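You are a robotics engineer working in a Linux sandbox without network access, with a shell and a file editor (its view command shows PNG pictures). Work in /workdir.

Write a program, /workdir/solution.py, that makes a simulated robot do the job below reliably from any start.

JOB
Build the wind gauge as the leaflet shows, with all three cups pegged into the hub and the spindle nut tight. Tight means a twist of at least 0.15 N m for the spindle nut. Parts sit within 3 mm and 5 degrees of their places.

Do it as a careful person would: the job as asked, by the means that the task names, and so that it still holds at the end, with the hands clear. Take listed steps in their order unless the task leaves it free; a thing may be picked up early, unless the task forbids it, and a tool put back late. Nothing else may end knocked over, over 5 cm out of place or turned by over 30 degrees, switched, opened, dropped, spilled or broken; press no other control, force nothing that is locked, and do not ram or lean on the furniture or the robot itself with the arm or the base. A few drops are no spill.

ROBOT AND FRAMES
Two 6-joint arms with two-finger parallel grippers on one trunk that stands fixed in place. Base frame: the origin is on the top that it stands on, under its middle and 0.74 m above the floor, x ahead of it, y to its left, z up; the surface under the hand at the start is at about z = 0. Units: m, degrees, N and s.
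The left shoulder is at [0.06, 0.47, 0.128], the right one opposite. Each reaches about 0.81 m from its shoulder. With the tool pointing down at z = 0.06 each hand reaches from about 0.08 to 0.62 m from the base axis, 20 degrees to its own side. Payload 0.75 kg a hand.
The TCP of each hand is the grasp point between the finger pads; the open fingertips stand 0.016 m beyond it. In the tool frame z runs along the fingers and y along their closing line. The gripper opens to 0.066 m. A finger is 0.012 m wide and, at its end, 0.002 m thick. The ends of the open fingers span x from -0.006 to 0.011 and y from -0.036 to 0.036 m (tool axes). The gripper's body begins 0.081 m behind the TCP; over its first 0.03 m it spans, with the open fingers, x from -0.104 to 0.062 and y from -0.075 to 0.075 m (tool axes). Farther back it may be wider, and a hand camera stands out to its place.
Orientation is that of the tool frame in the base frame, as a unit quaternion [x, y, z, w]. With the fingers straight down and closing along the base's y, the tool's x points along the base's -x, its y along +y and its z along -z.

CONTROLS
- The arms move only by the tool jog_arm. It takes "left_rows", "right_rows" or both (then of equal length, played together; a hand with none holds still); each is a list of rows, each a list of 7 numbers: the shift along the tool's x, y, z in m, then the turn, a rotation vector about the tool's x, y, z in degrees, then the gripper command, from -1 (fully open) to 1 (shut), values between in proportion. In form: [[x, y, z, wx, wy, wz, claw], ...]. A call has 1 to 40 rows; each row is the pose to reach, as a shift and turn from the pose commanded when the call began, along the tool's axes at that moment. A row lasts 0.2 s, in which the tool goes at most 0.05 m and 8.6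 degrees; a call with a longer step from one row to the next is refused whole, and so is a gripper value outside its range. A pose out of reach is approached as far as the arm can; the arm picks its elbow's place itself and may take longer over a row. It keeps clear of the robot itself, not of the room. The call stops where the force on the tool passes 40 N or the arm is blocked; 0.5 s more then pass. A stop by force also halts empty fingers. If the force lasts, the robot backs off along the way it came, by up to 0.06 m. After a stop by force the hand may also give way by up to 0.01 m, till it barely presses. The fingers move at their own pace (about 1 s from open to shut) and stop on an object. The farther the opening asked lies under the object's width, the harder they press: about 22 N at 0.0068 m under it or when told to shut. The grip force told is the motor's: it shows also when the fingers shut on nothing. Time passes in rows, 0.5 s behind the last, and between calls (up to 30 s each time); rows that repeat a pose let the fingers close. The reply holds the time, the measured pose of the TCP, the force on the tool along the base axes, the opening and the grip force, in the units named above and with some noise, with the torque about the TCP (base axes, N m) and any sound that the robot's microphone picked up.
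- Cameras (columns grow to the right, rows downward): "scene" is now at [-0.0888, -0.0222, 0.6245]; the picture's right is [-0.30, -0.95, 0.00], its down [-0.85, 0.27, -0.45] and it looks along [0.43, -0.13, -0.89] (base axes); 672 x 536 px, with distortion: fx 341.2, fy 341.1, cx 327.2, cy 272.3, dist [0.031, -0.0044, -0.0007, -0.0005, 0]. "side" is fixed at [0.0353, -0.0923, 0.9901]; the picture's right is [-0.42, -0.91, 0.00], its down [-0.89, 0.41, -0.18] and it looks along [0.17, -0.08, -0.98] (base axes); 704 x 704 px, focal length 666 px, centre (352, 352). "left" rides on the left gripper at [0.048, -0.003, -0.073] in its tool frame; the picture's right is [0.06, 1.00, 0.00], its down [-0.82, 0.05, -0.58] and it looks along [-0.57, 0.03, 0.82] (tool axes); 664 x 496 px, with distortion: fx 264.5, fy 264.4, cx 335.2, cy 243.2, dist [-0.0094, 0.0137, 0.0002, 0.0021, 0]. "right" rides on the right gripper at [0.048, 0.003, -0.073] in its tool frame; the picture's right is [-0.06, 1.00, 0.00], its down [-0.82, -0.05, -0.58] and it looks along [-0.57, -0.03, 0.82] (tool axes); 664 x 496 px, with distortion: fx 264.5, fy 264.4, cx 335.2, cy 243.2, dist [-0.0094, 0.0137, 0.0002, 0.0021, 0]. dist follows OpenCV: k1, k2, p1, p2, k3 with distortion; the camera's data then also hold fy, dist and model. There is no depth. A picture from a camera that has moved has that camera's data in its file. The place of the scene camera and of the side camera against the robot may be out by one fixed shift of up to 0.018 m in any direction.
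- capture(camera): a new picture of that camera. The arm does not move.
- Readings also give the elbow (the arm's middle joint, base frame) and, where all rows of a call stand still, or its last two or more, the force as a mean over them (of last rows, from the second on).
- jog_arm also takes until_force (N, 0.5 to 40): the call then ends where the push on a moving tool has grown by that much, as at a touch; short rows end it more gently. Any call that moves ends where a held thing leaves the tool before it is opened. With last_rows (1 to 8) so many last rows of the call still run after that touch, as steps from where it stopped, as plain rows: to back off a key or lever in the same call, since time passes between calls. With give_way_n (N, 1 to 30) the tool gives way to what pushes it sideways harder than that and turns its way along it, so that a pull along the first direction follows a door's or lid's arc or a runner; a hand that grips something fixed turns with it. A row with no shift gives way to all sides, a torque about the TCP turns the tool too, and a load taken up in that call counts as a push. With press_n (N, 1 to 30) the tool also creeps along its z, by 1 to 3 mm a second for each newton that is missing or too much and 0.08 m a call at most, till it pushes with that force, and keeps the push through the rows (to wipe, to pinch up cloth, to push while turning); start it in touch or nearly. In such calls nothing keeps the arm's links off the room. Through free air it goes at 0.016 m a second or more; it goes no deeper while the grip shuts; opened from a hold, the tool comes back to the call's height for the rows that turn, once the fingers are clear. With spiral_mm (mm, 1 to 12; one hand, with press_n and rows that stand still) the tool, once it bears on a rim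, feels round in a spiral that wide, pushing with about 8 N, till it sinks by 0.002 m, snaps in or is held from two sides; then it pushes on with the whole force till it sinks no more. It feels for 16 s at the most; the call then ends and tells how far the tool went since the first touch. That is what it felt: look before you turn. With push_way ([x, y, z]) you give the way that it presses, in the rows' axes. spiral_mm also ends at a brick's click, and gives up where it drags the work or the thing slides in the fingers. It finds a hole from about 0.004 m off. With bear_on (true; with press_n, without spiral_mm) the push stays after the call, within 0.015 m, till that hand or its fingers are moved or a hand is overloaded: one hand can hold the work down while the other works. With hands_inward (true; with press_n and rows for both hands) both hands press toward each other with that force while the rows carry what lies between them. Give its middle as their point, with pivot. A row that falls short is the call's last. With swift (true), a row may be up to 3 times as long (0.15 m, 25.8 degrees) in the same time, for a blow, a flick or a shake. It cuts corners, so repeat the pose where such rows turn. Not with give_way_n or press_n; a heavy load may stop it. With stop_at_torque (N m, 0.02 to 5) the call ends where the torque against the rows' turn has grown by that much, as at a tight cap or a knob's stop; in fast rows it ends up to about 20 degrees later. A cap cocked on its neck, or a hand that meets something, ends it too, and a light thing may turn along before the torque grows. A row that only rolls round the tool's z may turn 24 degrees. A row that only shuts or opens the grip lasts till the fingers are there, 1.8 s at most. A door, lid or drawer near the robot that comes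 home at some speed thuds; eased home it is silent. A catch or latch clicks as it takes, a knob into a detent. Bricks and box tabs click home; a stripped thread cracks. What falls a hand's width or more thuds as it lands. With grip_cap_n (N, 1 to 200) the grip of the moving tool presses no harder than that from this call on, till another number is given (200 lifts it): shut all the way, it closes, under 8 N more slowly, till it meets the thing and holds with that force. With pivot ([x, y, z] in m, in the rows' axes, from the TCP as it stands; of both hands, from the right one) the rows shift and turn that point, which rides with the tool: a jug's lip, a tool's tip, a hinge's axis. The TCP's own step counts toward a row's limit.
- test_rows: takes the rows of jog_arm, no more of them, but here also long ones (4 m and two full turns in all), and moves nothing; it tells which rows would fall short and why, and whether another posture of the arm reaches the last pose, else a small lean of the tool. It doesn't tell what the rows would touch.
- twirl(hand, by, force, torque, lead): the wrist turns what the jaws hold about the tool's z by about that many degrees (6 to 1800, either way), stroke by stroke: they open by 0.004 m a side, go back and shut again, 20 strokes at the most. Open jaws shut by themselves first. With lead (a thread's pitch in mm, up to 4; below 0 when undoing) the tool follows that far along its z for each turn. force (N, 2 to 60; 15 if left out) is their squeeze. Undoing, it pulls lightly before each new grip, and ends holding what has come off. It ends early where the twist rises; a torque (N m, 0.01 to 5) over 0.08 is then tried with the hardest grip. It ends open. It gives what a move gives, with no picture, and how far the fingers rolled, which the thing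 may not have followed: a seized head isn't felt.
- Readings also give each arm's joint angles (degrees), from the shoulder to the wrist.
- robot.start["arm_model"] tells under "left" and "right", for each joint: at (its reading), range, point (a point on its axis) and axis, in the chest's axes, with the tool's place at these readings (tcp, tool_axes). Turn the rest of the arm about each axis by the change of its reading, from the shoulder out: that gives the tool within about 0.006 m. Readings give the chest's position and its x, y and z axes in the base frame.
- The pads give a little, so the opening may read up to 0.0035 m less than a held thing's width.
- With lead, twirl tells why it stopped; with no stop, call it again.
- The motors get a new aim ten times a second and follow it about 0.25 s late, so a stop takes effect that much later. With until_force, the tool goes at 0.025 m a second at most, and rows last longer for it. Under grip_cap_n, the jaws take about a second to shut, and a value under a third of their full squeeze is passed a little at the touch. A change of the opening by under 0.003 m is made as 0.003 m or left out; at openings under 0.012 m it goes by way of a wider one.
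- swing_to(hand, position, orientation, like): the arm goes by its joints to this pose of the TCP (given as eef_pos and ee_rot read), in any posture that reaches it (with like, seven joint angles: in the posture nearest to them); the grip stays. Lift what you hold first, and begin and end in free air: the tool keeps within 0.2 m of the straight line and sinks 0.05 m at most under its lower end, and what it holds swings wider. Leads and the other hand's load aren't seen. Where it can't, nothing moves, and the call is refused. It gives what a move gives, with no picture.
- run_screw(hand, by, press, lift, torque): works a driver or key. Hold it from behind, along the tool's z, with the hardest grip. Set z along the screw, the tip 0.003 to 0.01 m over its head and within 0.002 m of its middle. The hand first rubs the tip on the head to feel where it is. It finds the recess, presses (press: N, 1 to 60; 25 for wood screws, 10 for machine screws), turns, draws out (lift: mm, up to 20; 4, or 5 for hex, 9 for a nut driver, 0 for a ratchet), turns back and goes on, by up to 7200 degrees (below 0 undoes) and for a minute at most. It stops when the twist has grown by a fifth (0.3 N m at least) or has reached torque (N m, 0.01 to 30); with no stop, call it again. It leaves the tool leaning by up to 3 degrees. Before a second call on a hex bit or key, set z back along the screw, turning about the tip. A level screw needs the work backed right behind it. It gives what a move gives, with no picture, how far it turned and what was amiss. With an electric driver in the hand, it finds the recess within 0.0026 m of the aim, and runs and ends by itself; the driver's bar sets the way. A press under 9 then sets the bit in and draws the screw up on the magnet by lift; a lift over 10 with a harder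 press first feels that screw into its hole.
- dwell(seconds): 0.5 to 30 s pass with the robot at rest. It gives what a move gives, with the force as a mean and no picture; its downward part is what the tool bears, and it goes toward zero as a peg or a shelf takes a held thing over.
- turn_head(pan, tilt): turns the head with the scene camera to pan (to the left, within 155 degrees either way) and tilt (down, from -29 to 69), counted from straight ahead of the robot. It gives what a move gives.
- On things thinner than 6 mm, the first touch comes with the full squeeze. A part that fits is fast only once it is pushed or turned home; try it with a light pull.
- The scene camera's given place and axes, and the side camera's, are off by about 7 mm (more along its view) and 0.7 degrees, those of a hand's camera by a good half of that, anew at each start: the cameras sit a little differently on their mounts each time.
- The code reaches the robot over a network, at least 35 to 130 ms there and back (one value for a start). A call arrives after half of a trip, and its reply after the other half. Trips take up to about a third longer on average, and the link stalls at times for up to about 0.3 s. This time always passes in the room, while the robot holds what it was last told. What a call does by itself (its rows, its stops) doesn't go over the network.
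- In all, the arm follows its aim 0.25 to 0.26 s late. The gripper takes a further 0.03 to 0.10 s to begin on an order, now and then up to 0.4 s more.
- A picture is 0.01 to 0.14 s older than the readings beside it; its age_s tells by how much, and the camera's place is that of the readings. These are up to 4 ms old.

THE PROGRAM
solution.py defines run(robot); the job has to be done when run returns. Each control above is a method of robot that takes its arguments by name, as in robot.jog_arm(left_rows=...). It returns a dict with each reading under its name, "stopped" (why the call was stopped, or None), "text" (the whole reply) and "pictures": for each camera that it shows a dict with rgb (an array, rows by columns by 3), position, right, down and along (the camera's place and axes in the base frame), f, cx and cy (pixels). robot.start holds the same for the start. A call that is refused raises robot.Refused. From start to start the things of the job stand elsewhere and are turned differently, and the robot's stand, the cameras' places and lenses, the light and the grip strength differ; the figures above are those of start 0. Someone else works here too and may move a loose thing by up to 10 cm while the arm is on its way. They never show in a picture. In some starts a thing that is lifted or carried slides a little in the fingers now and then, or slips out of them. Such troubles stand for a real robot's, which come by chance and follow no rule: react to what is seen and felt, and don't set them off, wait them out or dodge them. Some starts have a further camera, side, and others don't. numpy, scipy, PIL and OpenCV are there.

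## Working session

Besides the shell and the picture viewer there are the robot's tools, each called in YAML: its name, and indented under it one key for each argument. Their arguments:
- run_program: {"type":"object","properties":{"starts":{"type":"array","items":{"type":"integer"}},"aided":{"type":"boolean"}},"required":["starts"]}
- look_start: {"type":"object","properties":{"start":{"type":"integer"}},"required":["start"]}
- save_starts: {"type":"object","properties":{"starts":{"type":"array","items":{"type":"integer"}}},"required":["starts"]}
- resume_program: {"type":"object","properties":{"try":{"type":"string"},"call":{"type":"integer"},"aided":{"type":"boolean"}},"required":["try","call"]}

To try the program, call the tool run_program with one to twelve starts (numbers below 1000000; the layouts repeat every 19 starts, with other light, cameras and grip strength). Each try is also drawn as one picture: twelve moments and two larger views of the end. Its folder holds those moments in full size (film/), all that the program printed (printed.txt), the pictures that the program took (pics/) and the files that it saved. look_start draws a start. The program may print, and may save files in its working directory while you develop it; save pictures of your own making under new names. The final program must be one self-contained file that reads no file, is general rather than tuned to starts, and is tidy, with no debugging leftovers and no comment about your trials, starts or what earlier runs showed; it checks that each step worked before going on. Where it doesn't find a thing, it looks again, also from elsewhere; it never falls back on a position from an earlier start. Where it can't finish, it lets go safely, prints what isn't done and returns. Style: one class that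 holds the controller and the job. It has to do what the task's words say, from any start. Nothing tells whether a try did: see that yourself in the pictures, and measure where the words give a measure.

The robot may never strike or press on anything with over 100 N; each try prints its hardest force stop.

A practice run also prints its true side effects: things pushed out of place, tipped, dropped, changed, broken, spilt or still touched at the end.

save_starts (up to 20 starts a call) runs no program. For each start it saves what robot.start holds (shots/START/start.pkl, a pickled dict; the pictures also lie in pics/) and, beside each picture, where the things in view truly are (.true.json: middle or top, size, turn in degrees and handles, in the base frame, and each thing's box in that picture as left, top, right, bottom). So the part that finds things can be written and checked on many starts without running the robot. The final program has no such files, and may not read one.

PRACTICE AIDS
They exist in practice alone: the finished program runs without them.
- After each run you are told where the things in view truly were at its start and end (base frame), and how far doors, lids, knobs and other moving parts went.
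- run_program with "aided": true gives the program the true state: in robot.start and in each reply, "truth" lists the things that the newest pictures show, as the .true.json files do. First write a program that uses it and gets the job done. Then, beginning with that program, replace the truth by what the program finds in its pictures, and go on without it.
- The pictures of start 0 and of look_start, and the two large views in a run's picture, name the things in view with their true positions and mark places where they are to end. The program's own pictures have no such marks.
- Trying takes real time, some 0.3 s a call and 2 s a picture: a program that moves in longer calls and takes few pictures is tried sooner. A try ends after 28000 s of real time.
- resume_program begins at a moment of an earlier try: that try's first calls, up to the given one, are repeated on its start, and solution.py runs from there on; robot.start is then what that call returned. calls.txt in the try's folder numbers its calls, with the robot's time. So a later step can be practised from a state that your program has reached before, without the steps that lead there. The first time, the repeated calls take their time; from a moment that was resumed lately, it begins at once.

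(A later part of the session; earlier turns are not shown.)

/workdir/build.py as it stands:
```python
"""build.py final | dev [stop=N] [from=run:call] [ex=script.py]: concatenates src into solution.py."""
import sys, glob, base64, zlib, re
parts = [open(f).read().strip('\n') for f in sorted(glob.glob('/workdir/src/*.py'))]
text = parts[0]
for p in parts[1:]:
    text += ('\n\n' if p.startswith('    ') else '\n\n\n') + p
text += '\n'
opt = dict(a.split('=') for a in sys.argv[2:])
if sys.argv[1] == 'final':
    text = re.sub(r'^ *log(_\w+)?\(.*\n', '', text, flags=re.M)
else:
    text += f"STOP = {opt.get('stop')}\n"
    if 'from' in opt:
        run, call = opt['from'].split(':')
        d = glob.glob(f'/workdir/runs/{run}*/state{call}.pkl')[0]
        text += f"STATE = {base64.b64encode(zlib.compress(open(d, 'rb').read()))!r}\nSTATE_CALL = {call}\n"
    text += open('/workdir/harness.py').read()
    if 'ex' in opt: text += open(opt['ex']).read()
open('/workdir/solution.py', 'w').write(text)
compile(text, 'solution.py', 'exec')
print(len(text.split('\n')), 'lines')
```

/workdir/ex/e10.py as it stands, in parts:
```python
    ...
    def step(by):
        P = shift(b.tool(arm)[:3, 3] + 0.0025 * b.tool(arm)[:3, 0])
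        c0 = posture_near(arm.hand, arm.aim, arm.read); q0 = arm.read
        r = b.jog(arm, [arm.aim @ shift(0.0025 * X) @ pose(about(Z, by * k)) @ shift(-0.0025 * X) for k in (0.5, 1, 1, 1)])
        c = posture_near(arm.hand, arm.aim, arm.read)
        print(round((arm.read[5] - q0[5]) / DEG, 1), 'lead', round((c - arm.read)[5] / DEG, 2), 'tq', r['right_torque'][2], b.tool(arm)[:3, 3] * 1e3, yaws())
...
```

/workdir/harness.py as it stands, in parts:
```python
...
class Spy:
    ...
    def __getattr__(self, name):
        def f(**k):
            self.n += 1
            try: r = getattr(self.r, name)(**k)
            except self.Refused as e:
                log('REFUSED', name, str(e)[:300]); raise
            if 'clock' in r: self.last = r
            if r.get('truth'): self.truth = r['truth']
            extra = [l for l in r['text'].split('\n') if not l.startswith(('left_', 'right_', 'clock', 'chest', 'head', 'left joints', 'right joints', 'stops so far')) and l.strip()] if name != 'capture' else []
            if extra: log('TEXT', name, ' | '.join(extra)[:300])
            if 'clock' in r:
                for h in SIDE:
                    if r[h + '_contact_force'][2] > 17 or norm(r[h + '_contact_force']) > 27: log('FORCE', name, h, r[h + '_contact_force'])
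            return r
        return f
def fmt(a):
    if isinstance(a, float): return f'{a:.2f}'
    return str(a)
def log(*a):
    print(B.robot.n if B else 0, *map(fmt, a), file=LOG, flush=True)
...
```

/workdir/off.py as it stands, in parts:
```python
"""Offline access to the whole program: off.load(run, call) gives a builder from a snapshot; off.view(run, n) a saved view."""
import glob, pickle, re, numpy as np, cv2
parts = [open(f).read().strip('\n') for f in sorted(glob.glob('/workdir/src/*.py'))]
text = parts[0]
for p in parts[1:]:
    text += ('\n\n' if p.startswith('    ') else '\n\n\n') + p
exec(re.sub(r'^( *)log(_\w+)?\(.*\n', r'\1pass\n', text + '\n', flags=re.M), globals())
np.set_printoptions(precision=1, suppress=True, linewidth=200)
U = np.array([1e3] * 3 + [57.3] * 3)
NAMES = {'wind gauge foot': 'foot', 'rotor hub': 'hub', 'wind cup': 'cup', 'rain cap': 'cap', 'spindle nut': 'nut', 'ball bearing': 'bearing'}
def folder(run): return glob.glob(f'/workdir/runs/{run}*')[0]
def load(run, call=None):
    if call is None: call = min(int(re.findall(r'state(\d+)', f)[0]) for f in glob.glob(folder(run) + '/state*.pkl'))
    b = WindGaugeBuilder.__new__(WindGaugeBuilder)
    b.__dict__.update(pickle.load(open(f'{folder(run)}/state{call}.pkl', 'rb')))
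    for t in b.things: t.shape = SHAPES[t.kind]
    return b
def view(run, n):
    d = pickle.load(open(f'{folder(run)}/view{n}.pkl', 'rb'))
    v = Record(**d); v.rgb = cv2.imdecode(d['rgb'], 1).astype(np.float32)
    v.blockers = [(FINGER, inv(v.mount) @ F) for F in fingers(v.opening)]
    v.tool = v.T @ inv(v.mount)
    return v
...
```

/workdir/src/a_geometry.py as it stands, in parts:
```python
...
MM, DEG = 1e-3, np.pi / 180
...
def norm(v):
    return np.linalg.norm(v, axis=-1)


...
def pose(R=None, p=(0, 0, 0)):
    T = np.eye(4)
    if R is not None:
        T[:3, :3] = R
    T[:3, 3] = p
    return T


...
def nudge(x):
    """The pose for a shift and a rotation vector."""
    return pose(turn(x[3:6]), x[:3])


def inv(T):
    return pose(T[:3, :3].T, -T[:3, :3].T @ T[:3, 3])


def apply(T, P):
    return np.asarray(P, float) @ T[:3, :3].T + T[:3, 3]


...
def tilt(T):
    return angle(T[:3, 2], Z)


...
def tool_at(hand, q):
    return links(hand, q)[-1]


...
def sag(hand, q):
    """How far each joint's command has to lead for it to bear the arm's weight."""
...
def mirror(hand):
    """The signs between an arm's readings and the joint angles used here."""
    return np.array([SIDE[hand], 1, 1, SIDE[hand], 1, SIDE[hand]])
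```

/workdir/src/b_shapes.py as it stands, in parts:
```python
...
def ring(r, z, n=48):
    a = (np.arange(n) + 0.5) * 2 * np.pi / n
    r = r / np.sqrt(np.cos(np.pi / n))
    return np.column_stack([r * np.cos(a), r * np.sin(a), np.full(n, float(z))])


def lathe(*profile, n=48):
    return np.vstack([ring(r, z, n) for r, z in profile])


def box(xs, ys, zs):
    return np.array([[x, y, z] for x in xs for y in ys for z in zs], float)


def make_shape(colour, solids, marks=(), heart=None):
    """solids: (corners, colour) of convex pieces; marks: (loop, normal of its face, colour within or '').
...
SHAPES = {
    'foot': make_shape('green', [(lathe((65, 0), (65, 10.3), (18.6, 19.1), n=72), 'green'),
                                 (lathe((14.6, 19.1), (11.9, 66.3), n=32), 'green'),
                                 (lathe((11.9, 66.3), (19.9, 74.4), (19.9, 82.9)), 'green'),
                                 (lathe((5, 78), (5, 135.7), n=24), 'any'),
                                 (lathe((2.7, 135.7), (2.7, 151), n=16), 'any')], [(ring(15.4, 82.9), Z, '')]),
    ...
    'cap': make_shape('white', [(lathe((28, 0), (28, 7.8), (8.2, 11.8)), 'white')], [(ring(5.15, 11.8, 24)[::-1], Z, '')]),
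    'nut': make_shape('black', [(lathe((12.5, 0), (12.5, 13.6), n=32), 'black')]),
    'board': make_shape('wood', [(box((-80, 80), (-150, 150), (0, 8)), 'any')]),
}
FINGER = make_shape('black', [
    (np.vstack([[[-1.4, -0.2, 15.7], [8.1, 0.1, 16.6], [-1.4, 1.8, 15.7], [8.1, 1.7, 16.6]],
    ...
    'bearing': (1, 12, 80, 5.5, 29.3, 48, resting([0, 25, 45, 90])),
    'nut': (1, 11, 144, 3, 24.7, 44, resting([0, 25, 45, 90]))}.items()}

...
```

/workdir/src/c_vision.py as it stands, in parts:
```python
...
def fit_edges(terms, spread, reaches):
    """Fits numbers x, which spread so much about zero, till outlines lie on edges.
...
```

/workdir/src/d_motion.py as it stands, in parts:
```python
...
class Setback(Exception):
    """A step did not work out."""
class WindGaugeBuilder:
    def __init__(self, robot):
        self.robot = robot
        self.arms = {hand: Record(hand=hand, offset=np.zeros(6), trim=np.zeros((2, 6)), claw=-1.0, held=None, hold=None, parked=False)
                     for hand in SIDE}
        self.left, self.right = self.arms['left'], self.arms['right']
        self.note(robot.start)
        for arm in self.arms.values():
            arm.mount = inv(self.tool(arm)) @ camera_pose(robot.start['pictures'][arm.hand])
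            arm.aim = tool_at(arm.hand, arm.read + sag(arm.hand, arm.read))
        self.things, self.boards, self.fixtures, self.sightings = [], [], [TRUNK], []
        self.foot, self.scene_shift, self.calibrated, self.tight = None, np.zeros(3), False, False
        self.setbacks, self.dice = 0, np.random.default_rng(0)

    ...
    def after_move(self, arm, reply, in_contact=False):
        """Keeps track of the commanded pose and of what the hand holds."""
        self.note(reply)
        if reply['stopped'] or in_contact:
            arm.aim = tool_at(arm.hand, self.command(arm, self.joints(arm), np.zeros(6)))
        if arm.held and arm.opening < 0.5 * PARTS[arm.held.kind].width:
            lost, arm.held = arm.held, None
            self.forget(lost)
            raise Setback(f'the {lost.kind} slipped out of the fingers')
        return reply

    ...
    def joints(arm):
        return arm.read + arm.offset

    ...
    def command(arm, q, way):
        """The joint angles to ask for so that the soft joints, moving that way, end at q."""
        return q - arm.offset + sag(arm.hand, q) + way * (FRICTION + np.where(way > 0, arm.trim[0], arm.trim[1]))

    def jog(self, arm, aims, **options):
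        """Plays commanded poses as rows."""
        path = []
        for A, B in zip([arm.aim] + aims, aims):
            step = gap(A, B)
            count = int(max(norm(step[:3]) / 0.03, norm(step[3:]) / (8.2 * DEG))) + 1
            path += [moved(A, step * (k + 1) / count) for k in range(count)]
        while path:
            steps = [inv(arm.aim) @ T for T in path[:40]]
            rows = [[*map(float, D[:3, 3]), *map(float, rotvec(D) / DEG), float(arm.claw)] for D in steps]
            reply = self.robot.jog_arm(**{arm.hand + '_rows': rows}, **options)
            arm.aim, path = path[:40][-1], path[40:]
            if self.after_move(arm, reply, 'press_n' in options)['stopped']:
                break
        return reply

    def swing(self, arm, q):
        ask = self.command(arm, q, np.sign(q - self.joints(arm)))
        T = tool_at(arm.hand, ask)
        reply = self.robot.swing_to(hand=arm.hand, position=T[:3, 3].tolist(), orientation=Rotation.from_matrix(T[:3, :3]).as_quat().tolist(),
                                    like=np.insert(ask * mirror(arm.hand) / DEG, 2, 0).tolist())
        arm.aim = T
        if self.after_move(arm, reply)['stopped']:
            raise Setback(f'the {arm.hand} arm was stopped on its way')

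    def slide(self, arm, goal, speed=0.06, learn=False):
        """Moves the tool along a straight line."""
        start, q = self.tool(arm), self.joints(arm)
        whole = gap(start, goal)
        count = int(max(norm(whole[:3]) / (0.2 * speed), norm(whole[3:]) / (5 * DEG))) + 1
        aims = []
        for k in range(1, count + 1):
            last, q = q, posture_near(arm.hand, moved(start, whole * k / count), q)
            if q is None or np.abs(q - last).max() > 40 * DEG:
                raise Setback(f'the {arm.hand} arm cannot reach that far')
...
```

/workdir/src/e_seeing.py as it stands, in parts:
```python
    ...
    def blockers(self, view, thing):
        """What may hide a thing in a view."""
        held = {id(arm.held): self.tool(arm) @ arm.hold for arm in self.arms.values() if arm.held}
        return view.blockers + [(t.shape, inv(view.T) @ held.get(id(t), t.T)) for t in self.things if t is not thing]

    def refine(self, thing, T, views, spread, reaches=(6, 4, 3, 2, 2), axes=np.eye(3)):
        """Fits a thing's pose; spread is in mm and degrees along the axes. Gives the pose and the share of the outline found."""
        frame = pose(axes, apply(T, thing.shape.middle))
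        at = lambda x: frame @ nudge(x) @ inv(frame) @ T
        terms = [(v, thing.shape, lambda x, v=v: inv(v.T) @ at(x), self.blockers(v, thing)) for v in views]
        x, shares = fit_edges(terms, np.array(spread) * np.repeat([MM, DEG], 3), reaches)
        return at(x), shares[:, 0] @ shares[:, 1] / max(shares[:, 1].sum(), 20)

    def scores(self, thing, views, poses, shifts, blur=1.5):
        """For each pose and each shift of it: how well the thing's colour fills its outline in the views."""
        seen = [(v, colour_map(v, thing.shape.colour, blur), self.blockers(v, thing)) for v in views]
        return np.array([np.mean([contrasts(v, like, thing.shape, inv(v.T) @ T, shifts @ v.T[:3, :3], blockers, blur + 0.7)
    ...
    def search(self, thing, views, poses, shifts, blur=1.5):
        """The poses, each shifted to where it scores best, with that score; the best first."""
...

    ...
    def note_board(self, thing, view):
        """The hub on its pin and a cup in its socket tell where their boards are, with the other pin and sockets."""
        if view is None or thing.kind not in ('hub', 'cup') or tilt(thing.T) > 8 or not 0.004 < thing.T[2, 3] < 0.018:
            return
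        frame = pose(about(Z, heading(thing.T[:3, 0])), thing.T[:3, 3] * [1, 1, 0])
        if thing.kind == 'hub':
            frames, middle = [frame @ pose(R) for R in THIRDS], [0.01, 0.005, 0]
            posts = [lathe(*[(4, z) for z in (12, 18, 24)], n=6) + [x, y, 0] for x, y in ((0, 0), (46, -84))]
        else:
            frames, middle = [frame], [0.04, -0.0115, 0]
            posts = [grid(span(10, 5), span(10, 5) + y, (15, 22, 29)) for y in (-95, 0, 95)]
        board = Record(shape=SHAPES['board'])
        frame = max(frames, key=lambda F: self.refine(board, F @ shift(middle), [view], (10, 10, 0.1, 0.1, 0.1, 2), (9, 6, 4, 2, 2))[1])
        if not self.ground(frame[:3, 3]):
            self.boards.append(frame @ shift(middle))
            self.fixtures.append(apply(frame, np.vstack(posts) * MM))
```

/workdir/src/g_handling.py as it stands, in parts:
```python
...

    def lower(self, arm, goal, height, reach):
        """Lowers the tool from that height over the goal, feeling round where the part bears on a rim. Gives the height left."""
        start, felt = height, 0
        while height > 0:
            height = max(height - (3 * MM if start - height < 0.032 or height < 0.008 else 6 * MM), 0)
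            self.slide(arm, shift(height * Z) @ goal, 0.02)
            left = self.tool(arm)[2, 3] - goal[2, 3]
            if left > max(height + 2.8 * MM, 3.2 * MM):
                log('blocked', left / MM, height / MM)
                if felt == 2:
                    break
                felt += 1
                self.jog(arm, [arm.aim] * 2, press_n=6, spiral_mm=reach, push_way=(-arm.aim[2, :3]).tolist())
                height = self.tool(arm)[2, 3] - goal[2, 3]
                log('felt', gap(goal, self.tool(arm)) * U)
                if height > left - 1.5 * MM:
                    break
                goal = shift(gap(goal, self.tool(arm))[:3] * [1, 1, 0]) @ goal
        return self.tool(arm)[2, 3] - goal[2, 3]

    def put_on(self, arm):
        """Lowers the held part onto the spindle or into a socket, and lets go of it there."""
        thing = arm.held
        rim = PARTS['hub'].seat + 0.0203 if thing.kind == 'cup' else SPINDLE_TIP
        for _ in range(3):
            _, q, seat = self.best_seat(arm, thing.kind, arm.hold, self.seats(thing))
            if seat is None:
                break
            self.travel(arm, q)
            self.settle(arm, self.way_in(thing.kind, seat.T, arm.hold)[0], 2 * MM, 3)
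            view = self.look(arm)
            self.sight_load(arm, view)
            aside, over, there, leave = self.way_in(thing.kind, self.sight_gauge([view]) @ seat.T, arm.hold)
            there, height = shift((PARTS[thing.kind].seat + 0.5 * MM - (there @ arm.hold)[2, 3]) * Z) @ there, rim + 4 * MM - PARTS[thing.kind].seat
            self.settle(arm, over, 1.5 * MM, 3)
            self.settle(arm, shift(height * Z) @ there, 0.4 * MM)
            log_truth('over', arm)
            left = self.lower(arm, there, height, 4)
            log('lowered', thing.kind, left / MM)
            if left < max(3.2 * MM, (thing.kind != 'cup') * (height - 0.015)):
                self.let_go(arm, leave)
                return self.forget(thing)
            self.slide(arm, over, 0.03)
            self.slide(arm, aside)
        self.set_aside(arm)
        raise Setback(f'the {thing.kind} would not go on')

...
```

View /workdir/v/a.jpg

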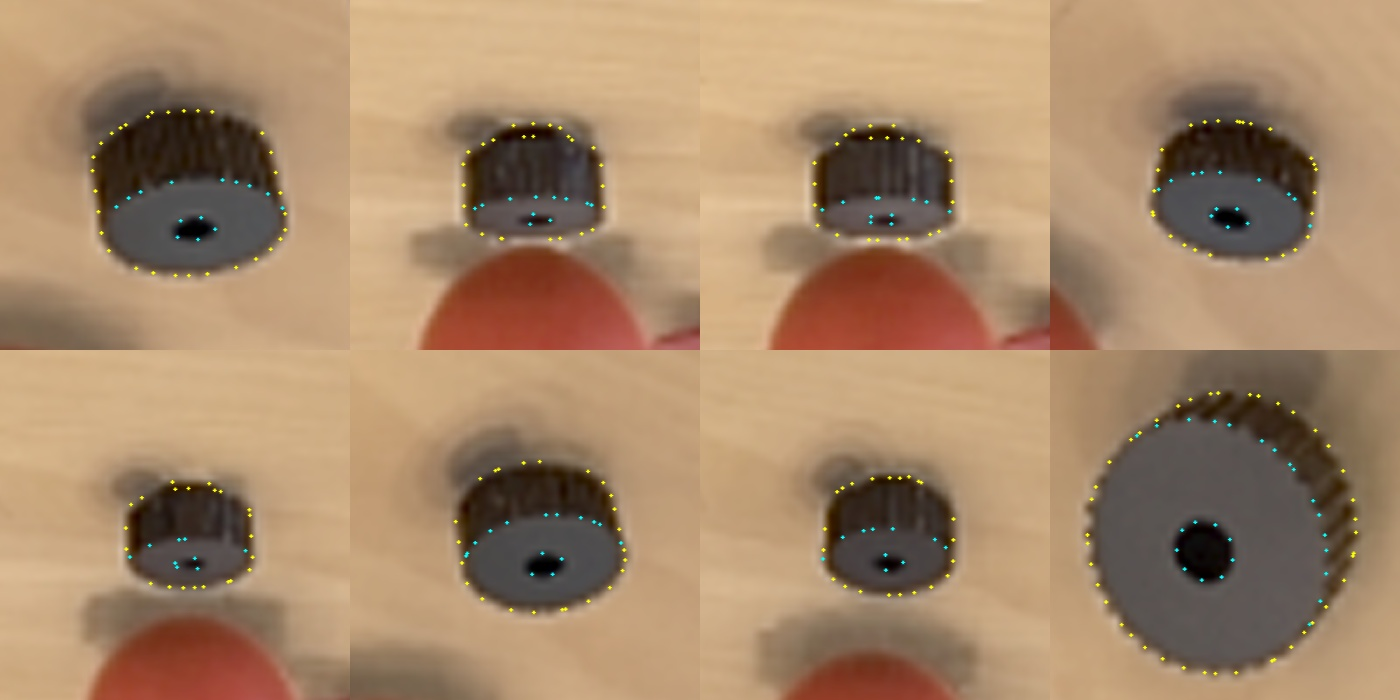

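```bash
cd /workdir; python3 - <<'EOF'
import re
def sub(f,a,b,n=1):
    f=[g for g in __import__('glob').glob(f'src/{f}_*.py')][0] if len(f)==1 else f
    s=open(f).read(); assert s.count(a)>=1,(f,a); assert n!=1 or s.count(a)==1,(f,a,s.count(a)); open(f,'w').write(s.replace(a,b))
open('ed.py','w').write('''import glob
def sub(f,a,b,n=1):
    f=glob.glob(f'/workdir/src/{f}_*.py')[0] if len(f)==1 else f
    s=open(f).read(); assert s.count(a)>=1,(f,a); assert n!=1 or s.count(a)==1,(f,a,s.count(a)); open(f,'w').write(s.replace(a,b))
def method(f,name,new):
    """Replaces a whole method or function."""
    import re
    f=glob.glob(f'/workdir/src/{f}_*.py')[0]; s=open(f).read()
    m=re.search(r'^((?: *@\\w+\\n)?)( *)def '+name+r'\\(.*?\\n(?=\\n+\\2\\S|\\n+[^ \\n]|\\n*\\Z)',s,flags=re.S|re.M); assert m,name
    open(f,'w').write(s[:m.start()]+new.lstrip('\\n')+s[m.end():] if new.strip() else s[:m.start()]+s[m.end():].lstrip('\\n'))
''')
from ed import *
sub('b',"""    'nut': make_shape('black', [(lathe((12.5, 0), (12.5, 13.6), n=32), 'black')]),""",
"""    'nut': make_shape('black', [(lathe((12.6, 4), (12.6, 14), n=32), 'black'), (lathe((7, 0), (7, 4), n=24), 'black')],
                      [(ring(2.7, 14, 16)[::-1], Z, 'any'), (ring(2.7, 0, 16), -Z, 'any')]),""")
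sub('b',"""FINGER = make_shape(""","""CUP_STAND = make_shape('wood', [(box((-9, 9), (-9, 9), (-4, 17)), 'any')])
FINGER = make_shape(""")
sub('b',"'nut': (1, 11, 144, 3, 24.7, 44,","'nut': (1, 11, 144, 4, 24.7, 44,")
method('e','refine','''
    def refine(self, thing, T, views, spread, reaches=(6, 4, 3, 2, 2), axes=np.eye(3)):
        """Fits a thing's pose; spread is in mm and degrees along the axes. Gives the pose and the share of the outline found."""
        frame = pose(axes, apply(T, thing.shape.middle))
        at = lambda x: frame @ nudge(x) @ inv(frame) @ T
        in_stand = thing.kind == 'cup' and tilt(T) < 15 and T[2, 3] < 0.025
        terms = [(v, thing.shape, lambda x, v=v: inv(v.T) @ at(x), self.blockers(v, thing) + [(CUP_STAND, inv(v.T) @ T)] * bool(in_stand))
                 for v in views]
        x, shares = fit_edges(terms, np.array(spread) * np.repeat([MM, DEG], 3), reaches)
        return at(x), shares[:, 0] @ shares[:, 1] / max(shares[:, 1].sum(), 20)
''')
sub('e',"board = Record(shape=SHAPES['board'])","board = Record(kind='board', shape=SHAPES['board'])")
method('d','swing','''
    def swing(self, arm, q):
        """Moves all joints evenly to these angles."""
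        start = self.joints(arm)
        way = np.sign(q - start)
        aims = [tool_at(arm.hand, self.command(arm, p, way)) for p in np.linspace(start, q, 40)]
        rows = np.cumsum([0] + [max(norm(step[:3]) / 0.035, norm(step[3:]) / (6.8 * DEG)) for step in map(gap, aims, aims[1:])])
        ends = np.interp(np.linspace(0, rows[-1], 2 + int(rows[-1]))[1:], rows, np.linspace(0, 1, 40))
        reply = self.jog(arm, [tool_at(arm.hand, self.command(arm, start + t * (q - start), way)) for t in ends])
        if not reply['stopped'] and (arm.adrift or np.abs(self.joints(arm) - q).max() > 12 * DEG):
            log('resync', arm.hand, (self.joints(arm) - q) / DEG, start / DEG, q / DEG)
            reply = self.robot.swing_to(hand=arm.hand, position=arm.aim[:3, 3].tolist(), like=np.insert(q * mirror(arm.hand) / DEG, 2, 0).tolist(),
                                        orientation=Rotation.from_matrix(arm.aim[:3, :3]).as_quat().tolist())
            arm.adrift = False
            self.after_move(arm, reply)
        if reply['stopped']:
            raise Setback(f'the {arm.hand} arm was stopped on its way')
''')
sub('d',"norm(step[:3]) / 0.03, norm(step[3:]) / (8.2 * DEG)","norm(step[:3]) / 0.045, norm(step[3:]) / (8.2 * DEG)")
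sub('d',"arm.aim = tool_at(arm.hand, self.command(arm, self.joints(arm), np.zeros(6)))","arm.aim, arm.adrift = tool_at(arm.hand, self.command(arm, self.joints(arm), np.zeros(6))), True")
sub('d',"arm.aim = tool_at(arm.hand, arm.read + sag(arm.hand, arm.read))","arm.aim, arm.adrift = tool_at(arm.hand, arm.read + sag(arm.hand, arm.read)), True")
sub('g',"def lower(self, arm, goal, height, reach):","def lower(self, arm, goal, height, enough):")
sub('g',"if left > max(height + 2.8 * MM, 3.2 * MM):","if left > max(height + 2.8 * MM, enough):")
sub('g',"spiral_mm=reach","spiral_mm=4")
sub('g',"left = self.lower(arm, there, height, 4)","enough = 3.2 * MM if thing.kind in ('cup', 'nut') else 5 * MM\n            left = self.lower(arm, there, height, enough)")
sub('g',"if left < max(3.2 * MM, (thing.kind != 'cup') * (height - 0.015)):","if left < enough:")
sub('harness.py',"log('REFUSED', name, str(e)[:300]); raise","self.n -= 1; log('REFUSED', name, str(e)[:300], k if name != 'jog_arm' else ''); raise")
sub('harness.py',"def fmt(a):\n","def fmt(a):\n    if isinstance(a, list): return '[' + ' '.join(map(fmt, a)) + ']'\n    if isinstance(a, np.floating): a = float(a)\n")
EOF
python3 build.py dev
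```

```text
1537 lines
```

run_program:
  starts: [0,5,15,8]
  aided: true

```text
start 0: the program ran to its end; ended at 1003 s after 583 calls; force stops 0; side effects: none; picture: runs/023_start0/film.png
truly, at the start (base frame, m): ball bearing middle [0.23, -0.413, 0.007], turned 104.0 degrees; rotor hub middle [0.312, -0.266, 0.024], turned -89.0 degrees; wind cup middle [0.129, -0.029, 0.009], turned -35.0 degrees; wind cup middle [0.318, 0.162, 0.033], turned -91.0 degrees; wind cup middle [0.231, 0.132, 0.017], turned -99.0 degrees; rain cap middle [0.309, -0.184, 0.012], turned 102.0 degrees; spindle nut middle [0.162, -0.112, 0.007], turned -138.0 degrees; wind gauge foot middle [0.337, -0.05, 0.076], turned -90.0 degrees; wind gauge cup board middle [0.316, 0.168, 0.015], turned -91.0 degrees; wind gauge leaflet middle [0.603, -0.064, 0.133], turned -91.0 degrees; wind gauge hub board middle [0.317, -0.276, 0.012], turned -89.0 degrees
truly, at the end (base frame, m): ball bearing middle [0.338, -0.05, 0.087], turned 91.0 degrees; rotor hub middle [0.337, -0.05, 0.11], turned -19.0 degrees; wind cup middle [0.283, -0.086, 0.119], turned -139.0 degrees; wind cup middle [0.334, 0.014, 0.119], turned 101.0 degrees; wind cup middle [0.395, -0.08, 0.118], turned -19.0 degrees; rain cap middle [0.337, -0.05, 0.131], turned -156.0 degrees; spindle nut middle [0.337, -0.05, 0.145], turned -106.0 degrees; wind gauge hub board middle [0.317, -0.276, 0.012], turned -89.0 degrees; wind gauge cup board middle [0.316, 0.166, 0.015], turned -91.0 degrees
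The wind gauge is built and its nut is tight.

start 5: the program ran to its end; ended at 1069 s after 585 calls; force stops 0; side effects: none; picture: runs/023_start5/film.png
truly, at the start (base frame, m): ball bearing middle [0.29, -0.168, 0.007], turned -16.0 degrees; rotor hub middle [0.282, -0.28, 0.024], turned -90.0 degrees; wind cup middle [0.199, 0.295, 0.01], turned 177.0 degrees; wind cup middle [0.278, 0.184, 0.033], turned -96.0 degrees; wind cup middle [0.133, 0.148, 0.015], turned -53.0 degrees; rain cap middle [0.401, 0.02, 0.006], turned 5.0 degrees; spindle nut middle [0.066, -0.112, 0.007], turned 179.0 degrees; wind gauge foot middle [0.287, -0.05, 0.076], turned -90.0 degrees; wind gauge cup board middle [0.277, 0.19, 0.015], turned -96.0 degrees; wind gauge leaflet middle [0.56, -0.046, 0.133], turned -89.0 degrees; wind gauge hub board middle [0.287, -0.29, 0.012], turned -90.0 degrees
truly, at the end (base frame, m): ball bearing middle [0.287, -0.05, 0.087], turned 73.0 degrees; rotor hub middle [0.287, -0.05, 0.11], turned -82.0 degrees; wind cup middle [0.343, -0.017, 0.119], turned 38.0 degrees; wind cup middle [0.231, -0.018, 0.119], turned 158.0 degrees; wind cup middle [0.287, -0.115, 0.118], turned -81.0 degrees; rain cap middle [0.287, -0.05, 0.131], turned 34.0 degrees; spindle nut middle [0.287, -0.05, 0.145], turned -133.0 degrees; wind gauge hub board middle [0.287, -0.29, 0.012], turned -90.0 degrees; wind gauge cup board middle [0.277, 0.19, 0.015], turned -96.0 degrees
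Setback: no hand reaches straight down to the spindle
The wind gauge is built and its nut is tight.

start 15: the program ran to its end; ended at 847 s after 459 calls; force stops 0; side effects: none; picture: runs/023_start15/film.png
truly, at the start (base frame, m): ball bearing middle [0.452, -0.064, 0.007], turned 123.0 degrees; rotor hub middle [0.31, -0.317, 0.024], turned -89.0 degrees; wind cup middle [0.381, 0.053, 0.012], turned -102.0 degrees; wind cup middle [0.311, 0.121, 0.033], turned -86.0 degrees; wind cup middle [0.125, 0.058, 0.009], turned -64.0 degrees; rain cap middle [0.228, -0.321, 0.014], turned 139.0 degrees; spindle nut middle [0.183, -0.097, 0.007], turned 5.0 degrees; wind gauge foot middle [0.337, -0.1, 0.076], turned -90.0 degrees; wind gauge hub board middle [0.315, -0.327, 0.012], turned -89.0 degrees; wind gauge cup board middle [0.309, 0.127, 0.015], turned -86.0 degrees; wind gauge leaflet middle [0.598, -0.092, 0.133], turned -91.0 degrees
truly, at the end (base frame, m): ball bearing middle [0.337, -0.1, 0.087], turned 135.0 degrees; rotor hub middle [0.337, -0.1, 0.11], turned -162.0 degrees; wind cup middle [0.358, -0.039, 0.118], turned 78.0 degrees; wind cup middle [0.311, 0.121, 0.033], turned -86.0 degrees; wind cup middle [0.273, -0.112, 0.118], turned -162.0 degrees; rain cap middle [0.228, -0.321, 0.014], turned 139.0 degrees; spindle nut middle [0.142, -0.093, 0.007], turned -80.0 degrees; wind gauge hub board middle [0.315, -0.327, 0.012], turned -89.0 degrees; wind gauge cup board middle [0.309, 0.127, 0.015], turned -86.0 degrees; wind gauge foot middle [0.337, -0.1, 0.076], turned -90.0 degrees
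Setback: the hub slipped out of the fingers
Setback: no hand reaches straight down to the spindle
Setback: no hand reaches straight down to the spindle
Setback: no hand reaches straight down to the spindle
Setback: no hand reaches straight down to the spindle
Setback: no hand reaches straight down to the spindle
Setback: no hand reaches straight down to the spindle
Setback: no hand reaches straight down to the spindle
Setback: no hand reaches straight down to the spindle
Setback: no hand reaches straight down to the spindle
Setback: no hand reaches straight down to the spindle
Setback: no hand reaches straight down to the spindle
Not done: fitting the cup, fitting the cap, fitting the nut, tightening the nut

start 8: the program ran to its end; ended at 736 s after 434 calls; force stops 0; side effects: none; picture: runs/023_start8/film.png
truly, at the start (base frame, m): ball bearing middle [0.406, -0.304, 0.015], turned -168.0 degrees; rotor hub middle [0.332, -0.28, 0.024], turned -90.0 degrees; wind cup middle [0.216, 0.05, 0.009], turned 147.0 degrees; wind cup middle [0.339, 0.184, 0.033], turned -90.0 degrees; wind cup middle [0.071, 0.118, 0.009], turned 66.0 degrees; rain cap middle [0.315, -0.416, 0.006], turned -14.0 degrees; spindle nut middle [0.18, -0.357, 0.011], turned -53.0 degrees; wind gauge foot middle [0.337, -0.05, 0.076], turned -90.0 degrees; wind gauge cup board middle [0.337, 0.19, 0.015], turned -90.0 degrees; wind gauge leaflet middle [0.603, -0.075, 0.133], turned -90.0 degrees; wind gauge hub board middle [0.337, -0.29, 0.012], turned -90.0 degrees
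truly, at the end (base frame, m): ball bearing middle [0.337, -0.05, 0.087], turned 165.0 degrees; rotor hub middle [0.337, -0.05, 0.11], turned 101.0 degrees; wind cup middle [0.282, -0.084, 0.118], turned -139.0 degrees; wind cup middle [0.339, 0.184, 0.033], turned -90.0 degrees; wind cup middle [0.334, 0.015, 0.118], turned 101.0 degrees; rain cap middle [0.315, -0.416, 0.006], turned -14.0 degrees; spindle nut middle [0.18, -0.357, 0.011], turned -53.0 degrees; wind gauge hub board middle [0.337, -0.29, 0.012], turned -90.0 degrees; wind gauge cup board middle [0.337, 0.19, 0.015], turned -90.0 degrees
truly, parts that move: record player platter turns from 0 (shut) to 360 (open) degrees: -0 at the start, -0 to -0 on the way, -0 at the end
Setback: the fingers did not get hold of the hub
Setback: no hand reaches straight down to the spindle
Setback: no hand reaches straight down to the spindle
Setback: no hand reaches straight down to the spindle
Setback: no hand reaches straight down to the spindle
Setback: no hand reaches straight down to the spindle
Setback: no hand reaches straight down to the spindle
Setback: no hand reaches straight down to the spindle
Setback: no hand reaches straight down to the spindle
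Not done: fitting the cup, fitting the cap, fitting the nut, tightening the nut
```

```bash
cd /workdir; grep -v -E " (sighting|glance|pick|at grasp|shut) " runs/023_start0/log.txt | cut -c1-200
```

```text
1 resync right [ 0.2  0.2 -0.1  0.2 -0.2  0.2] [  4.8  -3.1  80.1  -0.1 104.1   4.7] [  0.  -22.4 108.2   0.   94.1   0. ]
3 resync left [-0.4  0.1 -0.1  0.3 -0.3 -0.4] [-64.1  42.7  25.7  -0.  113.  -63.6] [  0.  -22.4 108.2   0.   94.1   0. ]
43 cal 12 [0.8 0.7 0.6 0.8 0.9] [333.7 -50.1] [ 0.3 -0.   0.2 -0.5  1.2  0.2] [ 0.   0.1  0.3 -0.2  0.7  0.4]
54 inspect cup at [125.7 -29.    9.5] tilt 90 err [-3.3 -0.   0.5] t90 share 0.95 [0.95 0.46 0.31 0.52] 0.51
61 inspect cup at [227.8 132.1  17.4] tilt 90 err [-3.2  0.1  0.4] t90 share 0.94 [0.94 0.74 0.29 0.44] 0.47
70 inspect cup at [314.9 161.7  32.3] tilt 1 err [-3.1 -0.3 -0.7] t1 share 0.65 [0.65 0.41 0.23 0.27] 0.59
80 inspect hub at [ 308.4 -265.6   21.5] tilt 0 err [-3.6  0.4 -2.5] t0 share 0.93 [0.94 0.74 0.83 0.73] 0.67
86 inspect cap at [ 304.6 -183.5   10.5] tilt 11 err [-4.4  0.5 -1.5] t12 share 0.99 [0.99 0.99 0.99 0.99] 0.70
94 inspect bearing at [ 224.8 -412.9    5.7] tilt 0 err [-5.2  0.1 -1.3] t0 share 0.91 [0.91 0.82 0.56 0.83] 0.65
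100 inspect nut at [ 158.4 -111.5    6.9] tilt 0 err [-3.6  0.5 -0.1] t0 share 1.00 [1.00 0.78 0.95 0.84] 0.70
100 snapshot [bearing hub cup cup cup cap nut] clock 186.30 cpu 19.40
100 plan bearing right 0.47 3.15 [ 33.5 -27.1 143.9 -10.3  66.8 113.7] [ 0.  -0.2 -1. ]
113 load bearing at [ 224.5 -414.1   34.8] tilt 0 err [-4.5 -1.1 -2.2] t0 share 0.87 [-0.9  0.1  0.3  0.1 -0.1  0. ]
118 load bearing at [343.9 -89.9 176.7] tilt 0 err [-3.1 -0.9 -2.3] t0 share 0.93 [-0.1 -0.2  0.3  0.1  0.2 -0. ]
118 gauge  share 1.00 [-0.2 -0.5  0.1  0.2  0.2  0. ] [1.]
126 over [334.3 -52.  177.2] ('bearing', [0.337, -0.049, 0.164], 104.0, 0) ('foot', [0.337, -0.05, 0.076], -90.0, 0)
145 lowered bearing -0.81
154 gauge  share 0.91 [0.4 0.3 0.5 0.3 0.  0. ] [0.9 0.9]
154 confirm bearing at [334.3 -50.6  86. ] tilt 0 err [-2.7 -0.6 -1. ] t0 share 0.95 0.77 [ 0.2 -0.2 -0.9  0.2  0.4 -0.4]
154 snapshot [hub cup cup cup cap nut] clock 250.10 cpu 24.07
154 plan hub right 0.00 0.00 [ 40.   -2.7 115.4   0.   67.3 -81.5] [ 0.  0. -1.]
168 load hub at [ 307.1 -265.6   52.1] tilt 1 err [-3.9  0.4 -1.9] t0 share 0.97 [-0.1  0.2 -0.1 -0.  -0.7  0.1]
170 load hub at [299.6 -72.2 179.7] tilt 4 err [-4.4 -1.2 -1.3] t1 share 0.82 [ 0.7 -0.   6.7  0.2  4.  -0.6]
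170 gauge  share 1.00 [ 0.1 -0.5 -0.1  0.1  0.4  0. ] [1. 1.]
180 over [333.2 -50.5 199.9] ('hub', [0.338, -0.049, 0.171], -1.0, 5) ('foot', [0.337, -0.05, 0.076], -90.0, 0)
188 blocked 39.81 36.50
189 TEXT jog_arm the right tool went since the first touch: [-0.0014, -0.0008, -0.033] | stopped in row 2 (right hand): it sank and bears again, or is held from two sides; the commanded pose is now th
189 felt [-2.6 -1.1 -2.7  1.7 -1.   0.9]
189 lowered hub -2.75
192 resync right [-0.1  0.  -0.2 -0.   0.2  0. ] [  56.3   34.4   41.6    1.6  106.7 -153.5] [ 54.9 -11.7 115.7   2.2  36.  -93.3]
199 gauge  share 0.63 [-0.2  0.6 -0.5  0.1  0.2  0. ] [0.8 0.9 0.1 0.1]
199 confirm hub at [334.1 -50.3 108.5] tilt 0 err [-2.9 -0.3 -1.5] t0 share 0.94 0.71 [ 0.1 -0.  -1.2  0.3  0.3  0.8]
199 snapshot [cup cup cup cap nut] clock 325.10 cpu 28.44
199 room cap 0.82 []
213 load cap at [ 304.3 -184.2   41.5] tilt 12 err [-3.7 -0.2 -1.5] t12 share 0.94 [-0.1 -0.   0.2 -0.1 -0.7 -0. ]
215 load cap at [ 379.7 -270.8   73.5] tilt 0 err [-4.3  0.2 -1.5] t0 share 0.99 [ 0.   0.   0.   0.   0.1 -0. ]
226 inspect cap at [ 380.  -270.2   12.8] tilt 0 err [-4.  -0.2 -1.2] t0 share 0.95 [0.96 0.95 0.96 0.96] 0.74
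226 room nut 0.00 4.05
248 rotor turned 0 0.70
248 gauge  share 0.93 [-0.2  0.  -0.6  0.2  0.4 -0.8] [1.  0.9 0.  0.  0.9 0.9]
248 plan cup left 0.53 5.71 [-50.   -5.7 125.  -20.4  49.2  60.7] [ 0.1 -1.  -0. ]
261 load cup at [227.4 132.5  45.4] tilt 90 err [-3.6  0.5 -1.6] t90 share 0.99 [-0.6  0.2  1.2 -0.1 -0.6 -0.1]
267 load cup at [410.2 -80.9 160. ] tilt 0 err [-2.8  1.1 -1. ] t0 share 0.90 [ 0.3 -0.2 -1.1  0.2  1.7 -0.2]
267 gauge  share 0.85 [ 0.6  0.5 -0.5 -0.2 -0.1 -0.8] [0.8 0.  0.9]
277 over [380.4 -50.3 141.1] ('cup', [0.397, -0.077, 0.142], -16.0, 0) ('foot', [0.337, -0.05, 0.076], -90.0, 0)
284 lowered cup -0.13
293 rotor turned 0 0.54
293 gauge  share 0.75 [-0.5  0.7  0.6  0.2 -0.2 -0.3] [0.9 0.7 0.  0.  0.7 0.5]
293 confirm cup at [391.6 -75.7 117.1] tilt 5 err [-4.4  1.3  0.1] t4 share 0.95 0.61 [-2.3  0.7  1.4  1.5  4.3 -0.2]
293 snapshot [cup cup cap nut] clock 470.40 cpu 51.00
293 plan cup right 6.88 8.95 [72.  16.8 97.1 21.9 62.  97.1] [-0.6 -0.8 -0. ]
307 load cup at [125.4 -31.3  38.5] tilt 93 err [-3.6 -0.3 -0.5] t93 share 0.97 [ 0.4 -0.2 -1.1 -1.   0.6 -0.4]
311 load cup at [267.1 -98.8 159.1] tilt 0 err [-2.9  0.2 -0.9] t1 share 0.90 [ 0.1  0.  -0.4 -0.1  0.4 -0.1]
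311 gauge  share 0.73 [ 0.4 -0.7  0.5  0.   0.  -4.3] [0.8 0.  0.6]
321 over [297.3 -86.6 140. ] ('cup', [0.281, -0.083, 0.141], -139.0, 1) ('foot', [0.337, -0.05, 0.076], -90.0, 0)
325 blocked 13.46 8.30
326 TEXT jog_arm the right tool went since the first touch: [0.0006, -0.0024, -0.0152] | stopped in row 2 (right hand): it sank and bears again, or is held from two sides; the commanded pose is now th
326 felt [ 1.3 -2.8 -1.6  1.3 -1.1  1.8]
326 lowered cup -1.62
329 resync right [-0.1 -0.  -0.2 -0.5 -0.   0.2] [ 27.   21.9 132.2 -71.4 -82.3 -64.7] [ 27.    7.5 130.7 -74.2 -77.5 -49.3]
337 rotor turned 0 1.06
337 gauge  share 0.74 [-0.3 -1.   0.2  0.3  0.2  1.8] [0.8 0.6 0.  0.  0.9 0.8]
337 confirm cup at [280.  -86.3 117.6] tilt 4 err [-3.  -0.3 -0.4] t4 share 0.89 0.67 [ 1.   1.   0.8  3.8 -1.6 -0.1]
337 snapshot [cup cap nut] clock 541.10 cpu 60.21
337 plan cup left 0.35 1.02 [-50.4  12.   96.8   4.   73.7  39.1] [-0.1  0.  -1. ]
355 load cup at [314.9 159.   65. ] tilt 2 err [-4.1  0.  -1. ] t1 share 0.96 [-0.2 -0.   0.8  0.2 -0.4  0. ]
359 load cup at [325.5  30.7 159.7] tilt 0 err [-3.5  0.7 -1.3] t0 share 0.97 [-0.3 -0.   0.5  0.1 -0.3  0.1]
359 gauge  share 0.88 [-0.5  1.3 -0.1  0.1  0.1  0.1] [1.  0.  0.7]
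370 over [324.1  -2.5 149.5] ('cup', [0.333, 0.016, 0.142], 101.0, 0) ('foot', [0.337, -0.05, 0.076], -90.0, 0)
374 blocked 13.31 8.30
375 TEXT jog_arm the left tool went since the first touch: [0.0, 0.0013, -0.0159] | stopped in row 2 (left hand): it sank and bears again, or is held from two sides; the commanded pose is now the meas
375 felt [ 0.8  0.2 -2.6 -0.7 -0.6  0.2]
375 lowered cup -2.60
378 resync left [-0.2 -0.5  0.7  0.1 -0.3  0.1] [ -60.2   36.1   45.3   -1.8   93.7 -161.7] [-62.5  -1.3 103.4   1.7  37.9 -92.6]
385 rotor turned 0 1.67
385 gauge  share 0.67 [ 0.2  0.5 -0.2  0.1 -0.3  0. ] [0.8 0.4 0.  0.  0.8 0.7]
385 confirm cup at [329.9  14.6 118.1] tilt 3 err [-4.1  0.6 -0.9] t2 share 0.86 0.69 [-0.  -1.9  0.7 -2.5 -0.5 -0.3]
385 snapshot [cap nut] clock 615.60 cpu 66.39
385 plan cap right 0.13 0.99 [ 31.5   8.6 105.2   0.   66.2  75.7] [ 0.  0. -1.]
400 load cap at [ 380.6 -270.4   42.2] tilt 0 err [-4.4 -0.4 -1.8] t0 share 0.97 [-0.1 -0.  -0.2 -0.1  0.4 -0. ]
405 load cap at [344.1 -87.7 178.4] tilt 0 err [-2.9 -0.7 -1.6] t0 share 0.92 [ 0.   0.  -0.1  0.   0.2 -0. ]
405 gauge  share 0.78 [ 0.2 -1.9 -0.2  0.1  0.3  0. ] [1.  0.  0.6]
416 over [334.  -54.5 172.4] ('cap', [0.336, -0.051, 0.163], -157.0, 1) ('foot', [0.337, -0.05, 0.076], -90.0, 0)
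426 lowered cap -0.65
434 rotor turned 0 1.74
434 gauge  share 0.81 [ 0.5  0.7  0.6  0.2 -0.1  1. ] [0.9 0.9 0.  0.  0.6 0.6]
434 confirm cap at [333.8 -50.6 130.7] tilt 0 err [-3.2 -0.6 -0.3] t0 share 0.99 0.81 [-0.2 -0.4 -0.7  0.5 -0.1 -0. ]
434 snapshot [nut] clock 674.60 cpu 71.96
434 plan nut right 2.04 2.09 [  84.3   -4.6  126.6  -18.1   43.6 -129.5] [ 0.2  0.2 -0.9]
454 load nut at [ 159.5 -110.3   37.7] tilt 0 err [-3.5 -0.3 -0.3] t0 share 0.76 [ 0.3 -0.   0.1  0.  -0.2  0. ]
458 load nut at [324.8 -88.6 178.7] tilt 0 err [-3.2 -0.6 -1.3] t0 share 0.82 [ 0.2 -0.1  0.1 -0.1 -0.1 -0.1]
458 gauge  share 0.99 [-0.4 -0.8 -0.5  0.1 -0.   0. ] [1. 0. 0. 1.]
467 over [331.1 -56.8 175.2] ('nut', [0.336, -0.05, 0.164], -114.0, 0) ('foot', [0.337, -0.05, 0.076], -90.0, 0)
471 lowered nut 1.40
480 rotor turned 0 2.19
480 gauge  share 0.88 [ 0.3  0.7 -0.9  0.5 -0.2 -0. ] [0.9 0.9 0.  0.  0.8 0.8 0.8 0.9]
480 confirm nut at [334.2 -50.4 150.3] tilt 0 err [-2.8 -0.4 -0.7] t0 share 1.00 0.77 [ 0.3 -0.2 -0.7 -0.3  0.   0.1]
480 snapshot [] clock 748.60 cpu 80.87
495 friction [0.10 0.13 0.11 0.10 0.14 0.10]
501 stroke [334.  -49.1 157.6] None 0.17 ('nut', [0.337, -0.05, 0.151], -40.0, 0) ('foot', [0.337, -0.05, 0.076], -90.0, 0)
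509 stroke [334.1 -49.7 157.2] None 0.14 ('nut', [0.337, -0.05, 0.15], 33.0, 0) ('foot', [0.337, -0.05, 0.076], -90.0, 0)
518 stroke [334.2 -48.5 158. ] None 0.12 ('nut', [0.337, -0.05, 0.149], 103.0, 0) ('foot', [0.337, -0.05, 0.076], -90.0, 0)
525 stroke [334.2 -50.1 157.9] None 0.12 ('nut', [0.337, -0.05, 0.148], 175.0, 0) ('foot', [0.337, -0.05, 0.076], -90.0, 0)
533 stroke [333.8 -51.1 156.6] None 0.13 ('nut', [0.337, -0.05, 0.147], -114.0, 0) ('foot', [0.337, -0.05, 0.076], -90.0, 0)
542 stroke [334.1 -50.8 156.7] None 0.15 ('nut', [0.337, -0.05, 0.147], -43.0, 0) ('foot', [0.337, -0.05, 0.076], -90.0, 0)
549 stroke [334.1 -49.9 157.4] None 0.12 ('nut', [0.337, -0.05, 0.146], 32.0, 0) ('foot', [0.337, -0.05, 0.076], -90.0, 0)
555 TEXT jog_arm stopped in row 18 (right hand): the torque grew by the amount asked; the commanded pose is now the measured one
556 stroke [333.7 -51.  157.5] stopped in row 18 (right hand): the torque grew by the amount asked; the commanded pose is now the measured one -0.23 ('nut', [0.337, -0.05, 0.145], -102.0, 0) ('foot', 
572 twist [330.9 -50.3 158.3] [0.  0.1 0.2 0.2 0.2] ('nut', [0.337, -0.05, 0.145], -106.0, 0) ('foot', [0.337, -0.05, 0.076], -90.0, 0)
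575 resync right [-0.5  0.4 -0.5  1.3  0.6 -1.1] [  57.2   30.1   52.5    0.1   97.2 -121. ] [ 54.9 -11.6 115.3   2.1  36.3 -93.2]
582 rotor turned 0 1.93
582 gauge  share 0.87 [-0.5 -0.1 -1.1  0.3 -0.1 -0.4] [0.9 0.9 0.  0.  0.9 0.9 0.8 0.7]
582 confirm nut at [333.8 -50.5 144.2] tilt 1 err [-3.2 -0.5 -0.8] t0 share 1.00 0.78 [ 0.3 -0.2 -6.8 -0.9  0.4  0.4]
582 snapshot [] clock 997.90 cpu 85.31
```

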